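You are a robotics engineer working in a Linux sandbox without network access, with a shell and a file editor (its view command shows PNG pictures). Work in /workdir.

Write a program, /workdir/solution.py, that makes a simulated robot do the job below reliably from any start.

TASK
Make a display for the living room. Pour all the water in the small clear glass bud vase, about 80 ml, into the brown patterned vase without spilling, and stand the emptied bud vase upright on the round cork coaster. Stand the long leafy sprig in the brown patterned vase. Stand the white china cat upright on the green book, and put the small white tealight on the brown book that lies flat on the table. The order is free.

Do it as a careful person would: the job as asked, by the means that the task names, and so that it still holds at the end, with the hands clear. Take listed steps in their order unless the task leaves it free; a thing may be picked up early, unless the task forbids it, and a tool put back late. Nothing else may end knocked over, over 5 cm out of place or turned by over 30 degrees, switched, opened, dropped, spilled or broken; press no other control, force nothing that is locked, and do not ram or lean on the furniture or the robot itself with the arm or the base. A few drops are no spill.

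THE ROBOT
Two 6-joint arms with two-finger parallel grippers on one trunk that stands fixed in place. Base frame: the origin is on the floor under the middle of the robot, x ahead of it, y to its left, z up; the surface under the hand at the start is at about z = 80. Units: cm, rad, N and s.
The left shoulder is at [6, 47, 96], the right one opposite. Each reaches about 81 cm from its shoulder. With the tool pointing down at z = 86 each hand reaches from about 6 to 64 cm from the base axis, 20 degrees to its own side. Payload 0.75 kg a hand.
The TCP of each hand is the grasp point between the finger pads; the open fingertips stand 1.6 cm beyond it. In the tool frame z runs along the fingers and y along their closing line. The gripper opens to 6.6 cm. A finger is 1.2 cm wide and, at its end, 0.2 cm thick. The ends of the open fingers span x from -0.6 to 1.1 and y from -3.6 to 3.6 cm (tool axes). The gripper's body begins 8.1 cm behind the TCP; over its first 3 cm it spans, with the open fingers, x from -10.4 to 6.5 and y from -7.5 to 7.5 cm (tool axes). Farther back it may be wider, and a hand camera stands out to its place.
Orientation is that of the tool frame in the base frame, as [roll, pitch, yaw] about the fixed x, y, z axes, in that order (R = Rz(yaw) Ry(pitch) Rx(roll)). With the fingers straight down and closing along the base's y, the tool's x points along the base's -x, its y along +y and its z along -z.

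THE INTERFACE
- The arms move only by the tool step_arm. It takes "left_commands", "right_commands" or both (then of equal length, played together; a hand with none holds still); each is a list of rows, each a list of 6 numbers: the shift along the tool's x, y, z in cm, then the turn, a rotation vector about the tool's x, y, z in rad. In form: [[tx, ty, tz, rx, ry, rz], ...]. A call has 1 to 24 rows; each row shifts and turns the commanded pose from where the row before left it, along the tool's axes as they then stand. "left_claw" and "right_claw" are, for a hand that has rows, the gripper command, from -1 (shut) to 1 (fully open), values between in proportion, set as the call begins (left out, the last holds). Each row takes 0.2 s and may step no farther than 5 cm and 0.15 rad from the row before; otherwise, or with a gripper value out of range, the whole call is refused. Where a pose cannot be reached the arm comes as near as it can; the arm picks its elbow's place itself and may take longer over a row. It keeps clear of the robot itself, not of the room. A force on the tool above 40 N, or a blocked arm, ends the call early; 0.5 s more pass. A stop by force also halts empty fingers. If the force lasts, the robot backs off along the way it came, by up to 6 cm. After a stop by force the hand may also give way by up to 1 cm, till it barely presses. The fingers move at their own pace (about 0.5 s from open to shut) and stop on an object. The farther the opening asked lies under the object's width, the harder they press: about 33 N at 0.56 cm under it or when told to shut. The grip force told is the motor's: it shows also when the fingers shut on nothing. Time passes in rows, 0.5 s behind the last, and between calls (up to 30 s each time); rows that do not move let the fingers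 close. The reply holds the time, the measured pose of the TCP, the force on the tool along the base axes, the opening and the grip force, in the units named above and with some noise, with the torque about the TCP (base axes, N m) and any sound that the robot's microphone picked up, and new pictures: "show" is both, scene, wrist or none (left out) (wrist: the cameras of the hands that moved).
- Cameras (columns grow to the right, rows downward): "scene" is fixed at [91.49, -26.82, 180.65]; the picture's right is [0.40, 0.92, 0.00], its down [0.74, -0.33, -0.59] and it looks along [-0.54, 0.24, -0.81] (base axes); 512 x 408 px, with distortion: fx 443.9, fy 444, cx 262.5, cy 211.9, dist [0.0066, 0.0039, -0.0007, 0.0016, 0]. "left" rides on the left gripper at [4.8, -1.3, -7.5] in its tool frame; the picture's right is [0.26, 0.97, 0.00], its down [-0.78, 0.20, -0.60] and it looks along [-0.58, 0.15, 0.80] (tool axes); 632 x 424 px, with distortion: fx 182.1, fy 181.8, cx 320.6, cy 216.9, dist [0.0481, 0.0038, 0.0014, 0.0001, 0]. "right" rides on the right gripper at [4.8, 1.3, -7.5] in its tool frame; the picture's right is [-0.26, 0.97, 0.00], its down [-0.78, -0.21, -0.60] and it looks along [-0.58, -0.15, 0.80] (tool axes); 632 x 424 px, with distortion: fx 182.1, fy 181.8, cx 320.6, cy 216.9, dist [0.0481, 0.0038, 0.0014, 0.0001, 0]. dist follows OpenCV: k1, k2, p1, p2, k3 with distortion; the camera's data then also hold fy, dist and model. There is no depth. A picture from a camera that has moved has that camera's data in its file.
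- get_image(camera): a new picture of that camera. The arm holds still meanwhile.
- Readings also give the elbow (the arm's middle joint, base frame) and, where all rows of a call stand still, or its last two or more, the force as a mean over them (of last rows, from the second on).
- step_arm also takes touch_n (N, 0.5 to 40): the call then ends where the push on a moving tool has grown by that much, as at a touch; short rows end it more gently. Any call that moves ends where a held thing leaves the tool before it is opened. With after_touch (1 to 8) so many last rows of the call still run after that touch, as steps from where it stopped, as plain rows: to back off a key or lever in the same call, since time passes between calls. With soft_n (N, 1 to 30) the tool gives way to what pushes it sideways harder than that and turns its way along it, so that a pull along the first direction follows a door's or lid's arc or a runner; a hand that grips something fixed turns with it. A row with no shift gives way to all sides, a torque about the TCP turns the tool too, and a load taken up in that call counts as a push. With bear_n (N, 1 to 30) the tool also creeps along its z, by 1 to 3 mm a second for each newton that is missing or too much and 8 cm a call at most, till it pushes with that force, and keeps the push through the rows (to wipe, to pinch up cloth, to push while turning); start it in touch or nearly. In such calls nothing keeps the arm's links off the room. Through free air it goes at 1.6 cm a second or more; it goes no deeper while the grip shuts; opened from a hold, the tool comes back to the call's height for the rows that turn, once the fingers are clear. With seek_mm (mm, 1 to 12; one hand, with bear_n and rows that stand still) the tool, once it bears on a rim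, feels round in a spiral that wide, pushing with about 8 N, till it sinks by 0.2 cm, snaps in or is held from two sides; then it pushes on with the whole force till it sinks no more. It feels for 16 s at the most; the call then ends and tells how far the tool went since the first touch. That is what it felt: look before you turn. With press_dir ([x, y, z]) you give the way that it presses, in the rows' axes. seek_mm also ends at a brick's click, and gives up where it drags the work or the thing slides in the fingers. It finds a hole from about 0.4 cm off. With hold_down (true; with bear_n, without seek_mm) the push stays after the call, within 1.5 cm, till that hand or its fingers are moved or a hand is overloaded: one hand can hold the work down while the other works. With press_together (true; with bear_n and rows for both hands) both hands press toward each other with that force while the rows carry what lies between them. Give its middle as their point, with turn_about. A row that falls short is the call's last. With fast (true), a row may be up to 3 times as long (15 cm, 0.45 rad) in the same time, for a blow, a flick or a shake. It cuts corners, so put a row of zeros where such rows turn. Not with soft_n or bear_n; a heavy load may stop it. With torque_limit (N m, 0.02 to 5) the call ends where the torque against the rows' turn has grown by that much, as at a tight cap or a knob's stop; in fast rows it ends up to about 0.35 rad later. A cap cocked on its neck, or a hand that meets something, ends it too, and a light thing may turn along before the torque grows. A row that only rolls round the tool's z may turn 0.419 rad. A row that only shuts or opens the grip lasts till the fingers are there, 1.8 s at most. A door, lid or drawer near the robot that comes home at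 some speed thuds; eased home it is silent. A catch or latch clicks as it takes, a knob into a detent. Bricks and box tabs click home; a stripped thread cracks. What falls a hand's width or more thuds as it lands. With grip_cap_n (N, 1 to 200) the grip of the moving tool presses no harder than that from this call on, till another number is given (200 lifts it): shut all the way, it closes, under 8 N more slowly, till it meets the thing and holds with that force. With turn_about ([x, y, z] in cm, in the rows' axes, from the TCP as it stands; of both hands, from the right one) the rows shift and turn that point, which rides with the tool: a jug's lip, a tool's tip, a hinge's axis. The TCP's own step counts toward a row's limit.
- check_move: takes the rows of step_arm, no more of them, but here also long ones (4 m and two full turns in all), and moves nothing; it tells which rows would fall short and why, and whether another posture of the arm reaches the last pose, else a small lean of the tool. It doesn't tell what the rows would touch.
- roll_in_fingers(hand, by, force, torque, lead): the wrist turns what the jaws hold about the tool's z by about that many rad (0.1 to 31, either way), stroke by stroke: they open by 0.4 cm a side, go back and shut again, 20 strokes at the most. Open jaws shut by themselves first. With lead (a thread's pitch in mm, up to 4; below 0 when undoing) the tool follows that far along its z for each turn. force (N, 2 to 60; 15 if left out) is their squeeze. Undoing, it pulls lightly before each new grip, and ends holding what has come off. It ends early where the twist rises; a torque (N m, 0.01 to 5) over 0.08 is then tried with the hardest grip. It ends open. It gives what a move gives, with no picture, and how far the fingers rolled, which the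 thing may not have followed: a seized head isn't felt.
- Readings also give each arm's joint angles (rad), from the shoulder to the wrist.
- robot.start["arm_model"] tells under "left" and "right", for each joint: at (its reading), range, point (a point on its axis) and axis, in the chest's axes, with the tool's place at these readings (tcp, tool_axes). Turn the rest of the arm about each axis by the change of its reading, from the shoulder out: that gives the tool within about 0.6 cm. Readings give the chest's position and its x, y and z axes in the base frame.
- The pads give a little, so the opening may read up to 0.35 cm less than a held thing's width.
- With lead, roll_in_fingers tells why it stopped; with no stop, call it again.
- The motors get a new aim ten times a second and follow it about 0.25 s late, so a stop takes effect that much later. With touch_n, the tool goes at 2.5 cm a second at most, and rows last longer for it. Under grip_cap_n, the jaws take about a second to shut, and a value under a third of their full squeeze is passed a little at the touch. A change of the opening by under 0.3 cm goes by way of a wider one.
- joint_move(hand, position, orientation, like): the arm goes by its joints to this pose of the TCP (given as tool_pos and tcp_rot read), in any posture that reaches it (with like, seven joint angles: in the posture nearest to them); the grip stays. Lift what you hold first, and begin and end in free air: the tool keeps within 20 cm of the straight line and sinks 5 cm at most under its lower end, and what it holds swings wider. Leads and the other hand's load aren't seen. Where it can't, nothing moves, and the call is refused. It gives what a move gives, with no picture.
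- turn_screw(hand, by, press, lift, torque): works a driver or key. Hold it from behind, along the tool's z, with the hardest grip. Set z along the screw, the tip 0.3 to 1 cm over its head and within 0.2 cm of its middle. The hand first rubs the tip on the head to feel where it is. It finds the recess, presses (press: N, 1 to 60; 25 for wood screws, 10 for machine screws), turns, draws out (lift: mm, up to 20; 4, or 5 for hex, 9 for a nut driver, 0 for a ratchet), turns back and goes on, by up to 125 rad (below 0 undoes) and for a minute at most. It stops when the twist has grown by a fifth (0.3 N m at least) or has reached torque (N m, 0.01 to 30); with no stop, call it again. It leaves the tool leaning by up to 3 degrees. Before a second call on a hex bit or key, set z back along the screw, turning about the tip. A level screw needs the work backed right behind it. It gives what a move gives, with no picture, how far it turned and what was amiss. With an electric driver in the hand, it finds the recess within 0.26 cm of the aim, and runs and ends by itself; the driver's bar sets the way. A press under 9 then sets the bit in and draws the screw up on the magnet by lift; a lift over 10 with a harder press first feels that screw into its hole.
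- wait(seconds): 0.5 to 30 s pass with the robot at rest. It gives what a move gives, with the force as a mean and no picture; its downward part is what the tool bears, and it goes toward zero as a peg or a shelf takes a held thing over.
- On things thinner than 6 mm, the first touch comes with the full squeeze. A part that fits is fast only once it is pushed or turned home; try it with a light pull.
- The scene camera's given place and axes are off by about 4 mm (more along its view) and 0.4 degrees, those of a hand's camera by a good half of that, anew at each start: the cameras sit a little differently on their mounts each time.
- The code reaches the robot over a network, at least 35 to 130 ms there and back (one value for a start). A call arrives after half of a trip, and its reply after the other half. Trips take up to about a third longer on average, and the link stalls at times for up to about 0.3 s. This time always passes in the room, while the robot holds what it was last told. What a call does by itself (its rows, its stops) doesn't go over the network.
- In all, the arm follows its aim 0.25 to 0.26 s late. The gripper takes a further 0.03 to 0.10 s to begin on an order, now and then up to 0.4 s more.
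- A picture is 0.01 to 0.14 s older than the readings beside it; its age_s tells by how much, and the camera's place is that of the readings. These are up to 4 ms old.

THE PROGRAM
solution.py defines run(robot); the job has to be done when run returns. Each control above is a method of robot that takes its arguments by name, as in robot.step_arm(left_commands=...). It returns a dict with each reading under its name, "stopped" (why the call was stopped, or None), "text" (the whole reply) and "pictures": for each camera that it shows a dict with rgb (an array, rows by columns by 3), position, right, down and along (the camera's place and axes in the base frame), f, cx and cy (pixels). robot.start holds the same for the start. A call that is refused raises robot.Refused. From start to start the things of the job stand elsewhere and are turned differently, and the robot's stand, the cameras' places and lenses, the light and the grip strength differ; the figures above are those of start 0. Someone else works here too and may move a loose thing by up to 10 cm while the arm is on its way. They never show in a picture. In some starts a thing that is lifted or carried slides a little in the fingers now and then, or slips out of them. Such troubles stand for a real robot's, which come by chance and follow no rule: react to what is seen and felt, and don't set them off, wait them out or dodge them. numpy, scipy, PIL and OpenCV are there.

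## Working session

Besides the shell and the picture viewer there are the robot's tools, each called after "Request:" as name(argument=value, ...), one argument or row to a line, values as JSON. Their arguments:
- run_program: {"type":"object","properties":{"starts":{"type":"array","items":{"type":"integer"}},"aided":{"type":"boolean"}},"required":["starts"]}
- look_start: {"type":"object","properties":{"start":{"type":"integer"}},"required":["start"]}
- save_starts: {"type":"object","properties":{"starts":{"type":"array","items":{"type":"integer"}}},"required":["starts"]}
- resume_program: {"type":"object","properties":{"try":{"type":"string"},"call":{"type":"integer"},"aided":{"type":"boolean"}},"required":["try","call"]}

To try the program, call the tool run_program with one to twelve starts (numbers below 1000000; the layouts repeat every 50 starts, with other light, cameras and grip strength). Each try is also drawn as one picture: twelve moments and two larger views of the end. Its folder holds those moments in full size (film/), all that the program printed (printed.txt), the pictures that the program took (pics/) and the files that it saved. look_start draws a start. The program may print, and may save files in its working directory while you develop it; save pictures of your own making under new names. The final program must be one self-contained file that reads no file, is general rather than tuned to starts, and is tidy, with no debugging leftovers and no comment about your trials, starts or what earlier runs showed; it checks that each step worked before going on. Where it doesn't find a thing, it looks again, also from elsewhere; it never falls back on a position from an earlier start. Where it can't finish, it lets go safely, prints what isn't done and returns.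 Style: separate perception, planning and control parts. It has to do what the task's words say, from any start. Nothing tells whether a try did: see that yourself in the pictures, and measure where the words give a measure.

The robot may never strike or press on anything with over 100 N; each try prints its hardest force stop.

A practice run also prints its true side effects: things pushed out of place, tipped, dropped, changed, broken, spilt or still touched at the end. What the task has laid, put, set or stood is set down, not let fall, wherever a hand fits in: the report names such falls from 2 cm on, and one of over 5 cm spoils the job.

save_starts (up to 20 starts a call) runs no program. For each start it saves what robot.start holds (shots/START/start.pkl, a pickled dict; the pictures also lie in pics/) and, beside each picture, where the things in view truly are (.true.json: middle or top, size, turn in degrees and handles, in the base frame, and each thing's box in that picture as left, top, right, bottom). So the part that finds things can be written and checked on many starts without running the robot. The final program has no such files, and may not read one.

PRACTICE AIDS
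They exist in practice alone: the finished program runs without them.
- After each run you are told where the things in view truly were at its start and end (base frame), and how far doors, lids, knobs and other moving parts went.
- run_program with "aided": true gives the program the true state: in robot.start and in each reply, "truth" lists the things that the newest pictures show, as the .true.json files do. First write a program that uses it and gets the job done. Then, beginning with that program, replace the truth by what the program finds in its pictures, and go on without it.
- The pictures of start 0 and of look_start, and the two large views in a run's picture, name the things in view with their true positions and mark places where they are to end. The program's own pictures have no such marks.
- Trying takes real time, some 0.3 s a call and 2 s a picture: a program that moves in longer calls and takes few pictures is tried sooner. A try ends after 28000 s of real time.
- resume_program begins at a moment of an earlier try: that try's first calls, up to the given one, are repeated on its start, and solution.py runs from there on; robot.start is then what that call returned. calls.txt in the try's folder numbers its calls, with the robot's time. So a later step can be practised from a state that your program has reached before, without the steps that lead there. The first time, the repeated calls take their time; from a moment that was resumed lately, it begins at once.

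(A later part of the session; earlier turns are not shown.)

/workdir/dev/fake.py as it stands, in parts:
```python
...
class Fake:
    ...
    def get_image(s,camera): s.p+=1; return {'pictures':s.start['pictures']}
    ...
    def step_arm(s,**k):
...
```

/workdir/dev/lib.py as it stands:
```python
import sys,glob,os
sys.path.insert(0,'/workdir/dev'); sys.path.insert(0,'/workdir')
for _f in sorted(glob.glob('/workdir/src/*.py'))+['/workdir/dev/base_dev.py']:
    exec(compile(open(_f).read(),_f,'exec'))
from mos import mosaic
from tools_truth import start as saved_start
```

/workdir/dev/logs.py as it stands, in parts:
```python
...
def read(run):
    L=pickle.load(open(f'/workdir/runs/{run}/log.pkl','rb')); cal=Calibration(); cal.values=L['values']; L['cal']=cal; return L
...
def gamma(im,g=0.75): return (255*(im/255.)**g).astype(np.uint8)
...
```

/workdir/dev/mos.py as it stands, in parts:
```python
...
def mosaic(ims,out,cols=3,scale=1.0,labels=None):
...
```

View /workdir/view/a.png

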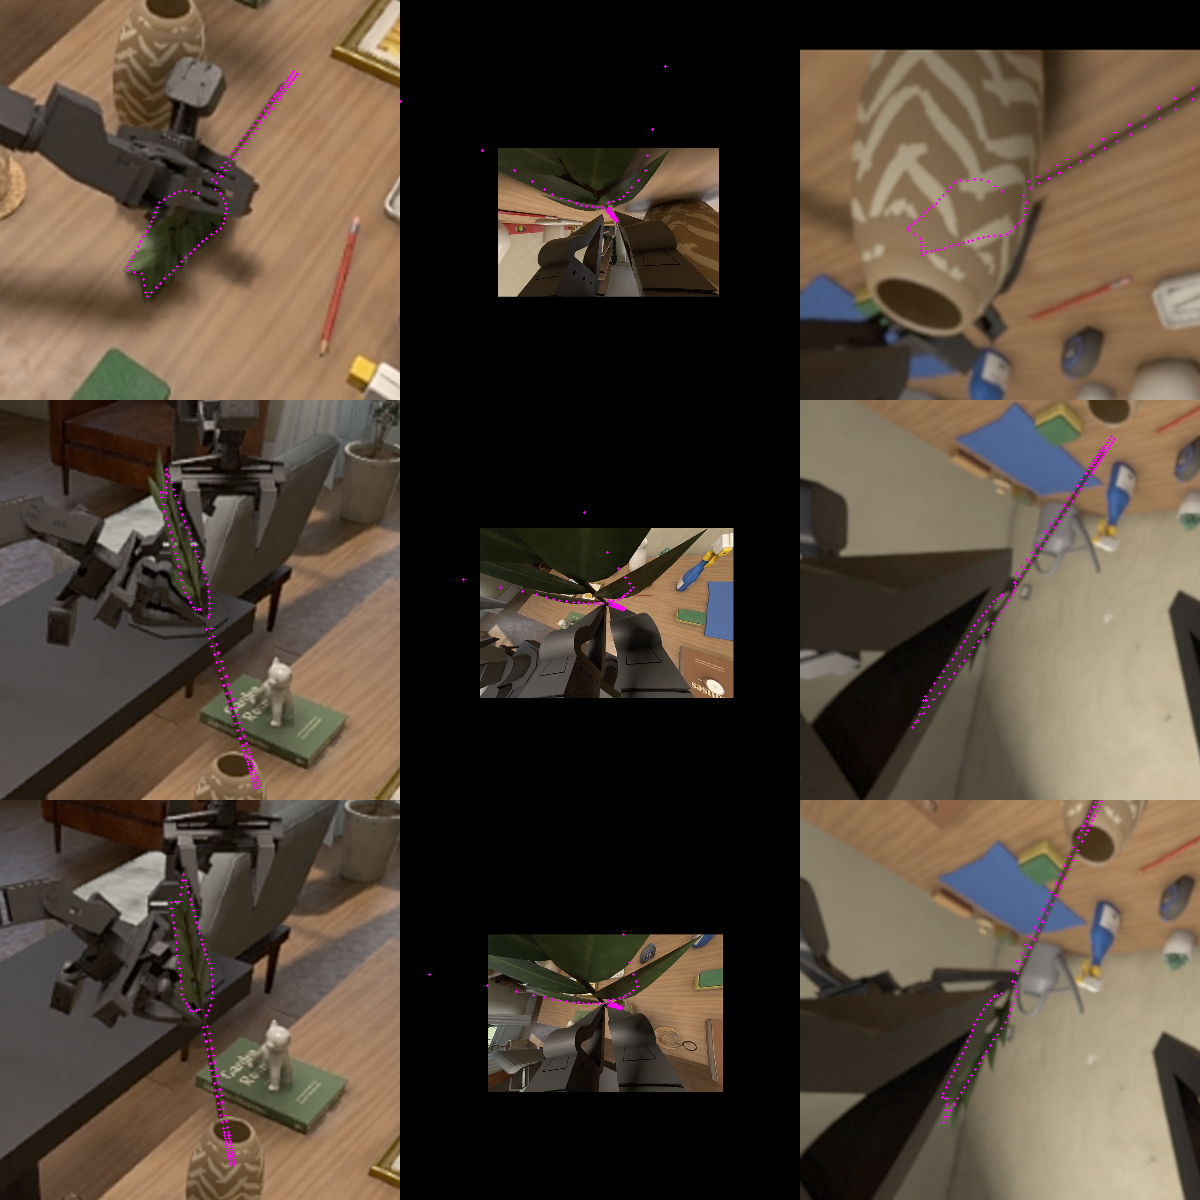

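```bash
cd /workdir/dev; export OMP_NUM_THREADS=1 OPENBLAS_NUM_THREADS=1; sed -n 222,230p ../runs/015_start55/calls.txt | cut -c1-150; python3 - <<'EOF'
from logs import *
L=read('015_start55'); C=L['calls']
steps=[]
for i in range(224,228):
    n,k,r,_=C[i]; rows=k['right_commands']; rest={a:b for a,b in k.items() if a!='right_commands'}
    size=5 if i==224 else 4
    for f in range(0,len(rows),size): steps.append(dict(right_commands=rows[f:f+size],**rest))
open('/workdir/solution.py','w').write(f'''
STEPS={steps!r}
def run(robot):
    for s in [None]+STEPS:
        if s: r=robot.step_arm(**s); print(r['right_tool_pos'],r['right_opening'],r['right_contact_force'],'heard' in r['text'])
        r=robot.get_image(camera='scene'); robot.get_image(camera='left')
        print([(t['centre'],t['tilt'],t['yaw']) for t in r['truth'] if 'sprig' in t['name']])
''')
EOF
```

```text
222 411.7 s get_image
223 411.8 s get_image
224 411.9 s get_image
225 417.0 s step_arm
226 419.5 s step_arm
227 421.1 s step_arm
228 423.7 s step_arm
229 425.7 s step_arm
230 431.2 s step_arm
```

Request:
resume_program(
  try="015_start55",
  call=224,
  aided=true,
)

```text
start 55: the program ran to its end; ended at 428 s after 29 calls; force stops 0; side effects: none; picture: runs/016_start55/film.png
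truly, at the start (base frame, cm): bud vase middle [55.4, -23.1, 87.5], turned 35.0 degrees; brown patterned vase middle [49.2, -4.1, 89.5], turned 57.0 degrees; coaster middle [39.4, -23.0, 80.3], turned 167.0 degrees; bay sprig middle [65.1, -6.0, 80.5], turned 0.0 degrees; white china cat middle [36.2, 9.0, 85.1], turned 29.0 degrees; book middle [38.5, 30.3, 81.2], turned -180.0 degrees; tealight middle [38.2, -5.9, 80.8], turned 43.0 degrees; book middle [38.5, -41.7, 81.2], turned -180.0 degrees
truly, at the end (base frame, cm): bud vase middle [39.3, -23.3, 88.1], turned 45.0 degrees; brown patterned vase middle [49.2, -4.1, 89.5], turned 57.0 degrees; coaster middle [39.4, -23.0, 80.3], turned 167.0 degrees; bay sprig middle [46.0, -3.7, 99.4], turned 78.0 degrees; white china cat middle [38.3, 30.2, 87.5], turned -30.0 degrees; book middle [38.5, 30.2, 81.2], turned -178.0 degrees; tealight middle [38.7, -41.6, 83.2], turned -147.0 degrees; book middle [38.6, -41.8, 81.2], turned 180.0 degrees; pencil middle [75.0, -10.0, 80.4], turned -78.0 degrees
truly, parts that move: water mister trigger turns from 0 (shut) to 20 (open) degrees: -0 at the start, -0 to -0 on the way, -0 at the end; third table drawer slides from 0 (shut) to 340 (open) mm: 0 at the start, 0 to 0 on the way, 0 at the end; right table drawer slides from 0 (shut) to 340 (open) mm: 0 at the start, 0 to 0 on the way, 0 at the end; second table drawer slides from 0 (shut) to 340 (open) mm: 0 at the start, 0 to 0 on the way, 0 at the end; radio tuning knob turns from 0 (shut) to 270 (open) degrees: 0 at the start, 0 to 0 on the way, 0 at the end; radio volume knob turns from 0 (shut) to 270 (open) degrees: 0 at the start, 0 to 0 on the way, 0 at the end
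[([44.7, -6.4, 114.7], 16, 97.0)]
[45.14, -6.78, 113.06] 0.43 [-11.8, -12.6, -9.3] False
[([46.0, -5.5, 113.4], 14, 93.0)]
[46.63, -5.96, 108.57] 0.42 [0.3, 3.1, 6.7] False
[([47.6, -4.7, 108.7], 15, 83.0)]
[47.24, -5.55, 103.68] 0.42 [0.2, 3.0, 7.5] False
[([48.2, -4.2, 103.8], 24, 84.0)]
[47.3, -5.54, 101.0] 0.42 [-0.1, 3.1, 7.5] False
[([48.3, -4.2, 101.0], 29, 86.0)]
[47.3, -5.52, 100.95] 1.04 [-1.5, -1.5, -0.3] False
[([46.0, -3.7, 99.4], 90, 78.0)]
[47.31, -5.53, 100.93] 3.06 [-0.3, -0.1, 0.0] False
[([46.0, -3.7, 99.4], 90, 78.0)]
[45.76, -6.66, 103.66] 3.06 [13.0, 13.6, 1.2] False
[([46.0, -3.7, 99.4], 90, 78.0)]
[42.93, -7.91, 107.53] 3.06 [12.4, 13.2, 3.2] False
[([46.0, -3.7, 99.4], 90, 78.0)]
[42.36, -8.29, 108.32] 3.06 [11.4, 11.6, 1.7] False
[([46.0, -3.7, 99.4], 90, 78.0)]
```

```bash
cd /workdir/dev; export OMP_NUM_THREADS=1 OPENBLAS_NUM_THREADS=1; ls ../runs/016_start55/pics | grep png | tr '\n' ' '; python3 - <<'EOF'
from logs import *
ims=[]
fs=sorted(glob.glob('/workdir/runs/016_start55/pics/*_scene.png'))[-10:][:6]; fl=sorted(glob.glob('/workdir/runs/016_start55/pics/*_left.png'))[-10:][:6]
for f in fs: ims.append(cv2.resize(gamma(cv2.imread(f))[100:290,270:390],(240,380),interpolation=cv2.INTER_CUBIC))
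for f in fl: ims.append(cv2.resize(gamma(cv2.imread(f))[100:290,260:380],(240,380),interpolation=cv2.INTER_CUBIC))
mosaic(ims,'/workdir/view/a.png',6)
EOF
```

```text
260_left.png 261_scene.png 262_left.png 264_scene.png 265_left.png 267_scene.png 268_left.png 270_scene.png 271_left.png 273_scene.png 274_left.png 276_scene.png 277_left.png 279_scene.png 280_left.png 282_scene.png 283_left.png 285_scene.png 286_left.png 288_scene.png 289_left.png 
```

View /workdir/view/a.png

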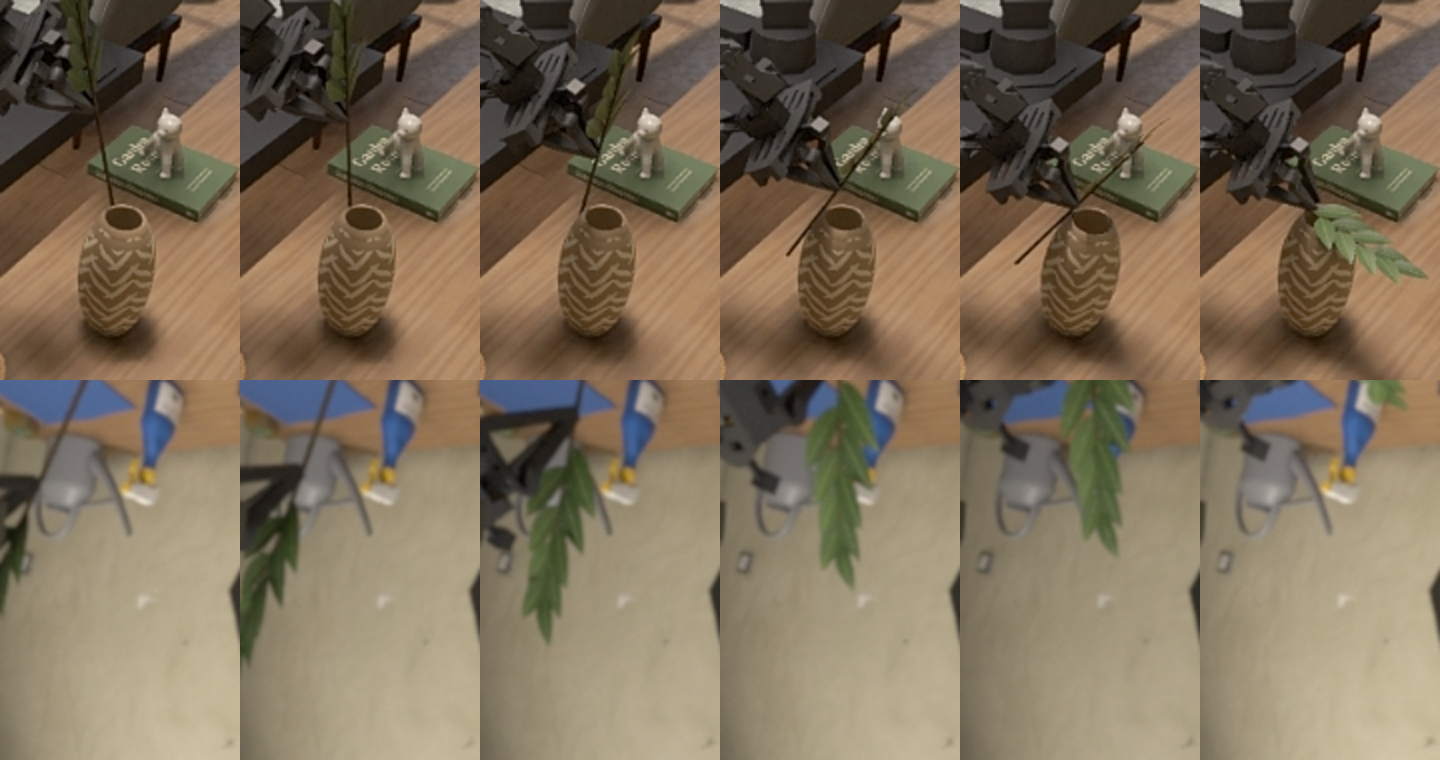

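```bash
cd /workdir; ls; wc -l src/*; cat src/a_geometry.py src/a_things.py
```

```text
__pycache__
dev
pics
runs
shots
solution.py
src
src_old1
src_old2
src_old3
src_old4
start0
tools_truth.py
view
   164 src/a_geometry.py
   113 src/a_things.py
   277 src/b_camera.py
   311 src/c_finding.py
   176 src/c_world.py
   226 src/d_planning.py
   348 src/d_plans.py
   183 src/e_control.py
   452 src/f_job.py
  2250 total
from dataclasses import dataclass, replace

import cv2
import numpy as np
from scipy.spatial.transform import Rotation

# =====================================================================================
# Geometry and kinematics (cm and rad, in the base frame unless said otherwise)
# =====================================================================================

SIDES = ("right", "left")
OTHER = {"right": "left", "left": "right"}
INWARD = {"right": 1.0, "left": -1.0}
UP = np.array([0.0, 0.0, 1.0])
TABLE = 80.0
UPPER_ARM = np.array([5.955, 0.0, 30.0])
FOREARM = 30.0
HAND = 20.0
JOINT_LOW = np.array([-3.0, -1.75, 0.44, -2.95, -1.75, -2.95])
JOINT_HIGH = np.array([3.0, 1.18, 3.0, 2.95, 2.12, 2.95])
FULL_OPENING = 6.6
# In tool axes: the middle of the finger pads, and about where a hand's camera sits.
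PAD = np.array([0.37, 0.0, 0.4])
HAND_CAMERA = np.array([4.8, 0.0, -7.5])
# With the elbow straighter than this, friction in a shoulder and an elbow that turn against
# each other reads as a force near the robot's limit.
STRETCHED = 1.1
# With the wrist straighter than this, a pose of the tool hardly tells the forearm's twist.
STRAIGHT_WRIST = 0.22


class Trouble(Exception):
    """A step of the job cannot be carried out."""


def unit(v):
    v = np.asarray(v, float)
    return v / np.maximum(np.linalg.norm(v, axis=-1, keepdims=True), 1e-12)


def norm(v):
    return np.linalg.norm(v, axis=-1)


def degrees(*arguments):
    return np.radians(np.arange(*arguments))


def at_height(xy, z):
    return np.array([xy[0], xy[1], z], float)


def heading(angle):
    return np.stack([np.cos(angle), np.sin(angle), np.zeros_like(angle)], -1)


def bearing(v):
    return np.arctan2(v[..., 1], v[..., 0])


def combinations(*values):
    """Every combination of some lists of numbers, as one flat array for each list."""
    return [grid.ravel() for grid in np.meshgrid(*values, indexing="ij")]


def turn(axis, angle):
    """Rotation matrices about a coordinate axis (0, 1 or 2) for any array of angles."""
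    angle = np.asarray(angle, float)
    m = np.zeros(angle.shape + (3, 3))
    i, j = (axis + 1) % 3, (axis + 2) % 3
    m[..., axis, axis] = 1
    m[..., i, i] = m[..., j, j] = np.cos(angle)
    m[..., j, i] = np.sin(angle)
    m[..., i, j] = -m[..., j, i]
    return m


def from_rotvec(v):
    return Rotation.from_rotvec(v).as_matrix()


def to_rotvec(m):
    return Rotation.from_matrix(m).as_rotvec()


def swing(a, b):
    """The least rotation that takes the direction `a` to `b`."""
    axis = np.cross(a, b)
    return from_rotvec(unit(axis) * np.arctan2(norm(axis), np.dot(a, b)))


def tool_axes(yaw, pitch, roll=0.0):
    """The tool heading along `yaw`, dipped by `pitch` below the level, rolled about its fingers."""
    return turn(2, yaw) @ turn(1, np.pi / 2 + np.asarray(pitch)) @ turn(2, roll)


class Chain:
    """The kinematics of one arm in terms of its joint readings.

    `errors` holds the six offsets of the readings, then the shift and the tilt of the shoulder.
    """

    def __init__(self, side, errors=np.zeros(11)):
        self.side = side
        self.offsets = errors[:6]
        self.shoulder = np.array([6.0, -47.0 * INWARD[side], 96.0]) + errors[6:9]
        self.tilt = from_rotvec([errors[9], errors[10], 0.0])

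    def outward(self, point):
        """The heading from the shoulder to a point."""
        return bearing(np.asarray(point)[..., :2] - self.shoulder[:2])

    def frames(self, q):
        """Elbow and wrist points, and the axes of the forearm, the wrist link and the tool."""
        q = q + self.offsets
        waist = self.tilt @ turn(2, q[..., 0])
        elbow = self.shoulder + waist @ turn(1, q[..., 1]) @ UPPER_ARM
        forearm = waist @ turn(1, q[..., 1] + q[..., 2]) @ turn(2, q[..., 3])
        link = forearm @ turn(1, q[..., 4])
        return elbow, elbow + FOREARM * forearm[..., 2], forearm, link, link @ turn(2, q[..., 5])

    def forward(self, q):
        """Position and axes of the TCP for joint readings (any leading shape)."""
        _, wrist, _, _, axes = self.frames(q)
        return wrist + HAND * axes[..., 2], axes

    def inverse(self, position, axes, bend):
        """Elbow-up joint readings for TCP poses (any leading shape), the wrist bent to the side `bend` (1 or -1).

        They are NaN where a pose is out of reach or needs a nearly straight wrist.
        """
        w = (position - HAND * axes[..., 2] - self.shoulder) @ self.tilt
        span, upper = np.maximum(norm(w), 1.0), norm(UPPER_ARM)
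        waist = bearing(w)
        lean = np.arctan2(norm(w[..., :2]), w[..., 2])
        lift = lean - np.arccos(np.clip((upper**2 + span**2 - FOREARM**2) / (2 * upper * span), -1, 1))
        fore = lean + np.arccos(np.clip((FOREARM**2 + span**2 - upper**2) / (2 * FOREARM * span), -1, 1))
        lift = lift - np.arctan2(UPPER_ARM[0], UPPER_ARM[2])
        m = np.swapaxes(self.tilt @ turn(2, waist) @ turn(1, fore), -1, -2) @ axes
        wrist = bend * np.arccos(np.clip(m[..., 2, 2], -1, 1))
        twist = np.arctan2(bend * m[..., 1, 2], bend * m[..., 0, 2])
        rest = np.swapaxes(turn(2, twist) @ turn(1, wrist), -1, -2) @ m
        q = np.stack([waist, lift, fore - lift, twist, wrist, bearing(rest[..., 0])], -1) - self.offsets
        valid = (np.all((q >= JOINT_LOW) & (q <= JOINT_HIGH), -1) & (bend * q[..., 4] >= STRAIGHT_WRIST)
                 & (span < upper + FOREARM - 0.3))
        return np.where(valid[..., None], q, np.nan)


def bend_of(q):
    return 1.0 if q[4] >= 0 else -1.0


NOMINAL = {side: Chain(side) for side in SIDES}


def from_reading(side, angles):
    """The six joint angles, signed alike for both arms, from the robot's list of seven."""
    s = INWARD[side]
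    return np.delete(np.array(angles, float), 2) * [s, 1, 1, s, 1, s]


def to_reading(side, q):
    s = INWARD[side]
    return np.insert(q * [s, 1, 1, s, 1, s], 2, 0.0).tolist()


# =====================================================================================
# The things of the job: their shapes, each in its own axes with the origin under its middle
# =====================================================================================

def beads(*limbs):
    """Balls (x, y, z, radius) strung along limbs, each given by its two end balls and a count."""
    return np.concatenate([np.linspace(first, last, count) for first, last, count in limbs])


def mirrored(balls):
    return np.concatenate([balls, balls * [-1, 1, 1, 1]])


# Round things: (height, radius) from the foot upward.
BUD = np.array([[0, 3.0], [0.5, 3.35], [2.5, 3.4], [4, 3.15], [5, 2.75], [6, 2.2], [7, 1.55], [8, 1.0],
                [9, 0.82], [13, 0.78], [14, 0.95], [15, 1.15]])
VASE = np.array([[0, 3.0], [2, 3.8], [4, 4.3], [6, 4.6], [8, 4.8], [10, 4.9], [12, 4.8], [14, 4.45],
                 [16, 3.9], [18, 3.2], [19, 2.6]])
TEALIGHT = np.array([[0, 1.9], [1.7, 1.9]])
COASTER = np.array([[0, 5.0], [0.6, 5.0]])
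ROUND = {"bud vase": BUD, "vase": VASE, "tealight": TEALIGHT, "coaster": COASTER}
GLASS_WALL = 0.24
VASE_MOUTH = 2.25
VASE_DEPTH = 18.1
BOOK = np.array([21.0, 15.0, 2.4])
BOOKS = ("green book", "brown book")

CAT_HEAD = np.array([0.7, -0.25, 8.45])
CAT = np.concatenate([
    mirrored(beads(([0.45, 0.6, 5.3, 1.9], [1.1, 0.6, 3.9, 1.9], 2),
                   ([1.5, -0.55, 4.85, 0.9], [3.45, -1.2, 0.7, 0.7], 7),
                   ([1.9, 2.0, 2.9, 0.7], [2.8, 1.95, 0.55, 0.55], 4))),
    mirrored(beads(([0.2, 0, 0, 1.85], [0.2, 0, 0, 1.85], 1),
                   ([1.5, 0.25, 0.65, 0.8], [2.15, 0.3, 1.6, 0.3], 3))) + np.r_[CAT_HEAD, 0],
    beads(([0.05, -1.55, -0.35, 0.65], [0.1, -2.05, -0.65, 0.33], 2)) + np.r_[CAT_HEAD, 0]])

# The sprig's origin is the cut end of its stem; z runs toward its tip and x across its leaves.
STEM_RADIUS = 0.25
STEM_HEIGHT = 0.35
BARE_STEM = 19.5
SPRIG_LENGTH = 36.0
LEAVES = np.array([[0.3, 0, 19.5], [1.4, 0, 19.7], [2.7, 0, 20.8], [3.5, 0, 23.6], [2.7, 0, 26.5], [2.3, 0, 29.5],
                   [1.5, 0, 35.6], [-0.2, 0, 33.6], [-1.8, 0, 34.2], [-2.3, 0, 30.5], [-2.7, 0, 27.3],
                   [-3.3, 0, 24.6], [-2.2, 0, 21.8], [-0.3, 0, 21.0]])


@dataclass(frozen=True)
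class Pose:
    """Where a thing or a tool is: its origin, and its axes as the columns of a matrix."""

    position: np.ndarray
    axes: np.ndarray

    def __mul__(self, other):
        """`other`, which is given in these axes. Either may hold many poses."""
        return Pose(self.position + (self.axes @ other.position[..., None])[..., 0], self.axes @ other.axes)

    def __getitem__(self, index):
        return Pose(self.position[index], self.axes[index])

    def __iter__(self):
        return iter((self.position, self.axes))

    def inverse(self):
        back = np.swapaxes(self.axes, -1, -2)
        return Pose(-(back @ self.position[..., None])[..., 0], back)

    def place(self, points):
        return self.position[..., None, :] + np.atleast_2d(points) @ np.swapaxes(self.axes, -1, -2)

    def shifted(self, shift):
        return Pose(self.position + shift, self.axes)

    def backed(self, distance):
        return Pose(self.position - distance * self.axes[..., 2], self.axes)


def standing(position, yaw=0.0):
    position, yaw = np.broadcast_arrays(np.asarray(position, float), np.asarray(yaw, float)[..., None])
    return Pose(position, turn(2, yaw[..., 0]))


def apart(name, a, b):
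    """How far any part of a thing lies from itself in two poses, leaving aside a round thing's turn."""
    points = [0 * UP, ROUND[name][-1, 0] * UP] if name in ROUND else surface(name)
    return norm(a.place(points) - b.place(points)).max()


def rings(profile, count=10):
    """Points round a profile of (height, radius)."""
    around = heading(np.linspace(0, 2 * np.pi, count, endpoint=False))
    return (profile[:, None, 1:] * around + profile[:, None, :1] * UP).reshape(-1, 3)


def box_points(box, spacing=np.inf):
    """Points on the surface of a box; its corners if no spacing is given."""
    ticks = [np.linspace(low, high, 2 + int((high - low) / spacing)) for low, high in box]
    points = np.stack(combinations(*ticks), -1)
    return points[np.any((points == points.min(0)) | (points == points.max(0)), 1)]


def surface(name):
    """Points on the outside of a thing, in its own axes."""
    if name in ROUND:
        return rings(ROUND[name])
    if name in BOOKS:
        return box_points(BOOK[:, None] * [[-0.5, 0.5], [-0.5, 0.5], [0, 1]])
    if name == "cat":
        balls = CAT[::2]
        return (balls[:, None, :3] + balls[:, None, 3:] * np.r_[np.eye(3), -np.eye(3)]).reshape(-1, 3)
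    return np.concatenate([np.linspace(0, SPRIG_LENGTH, 16)[:, None] * UP, LEAVES])
```

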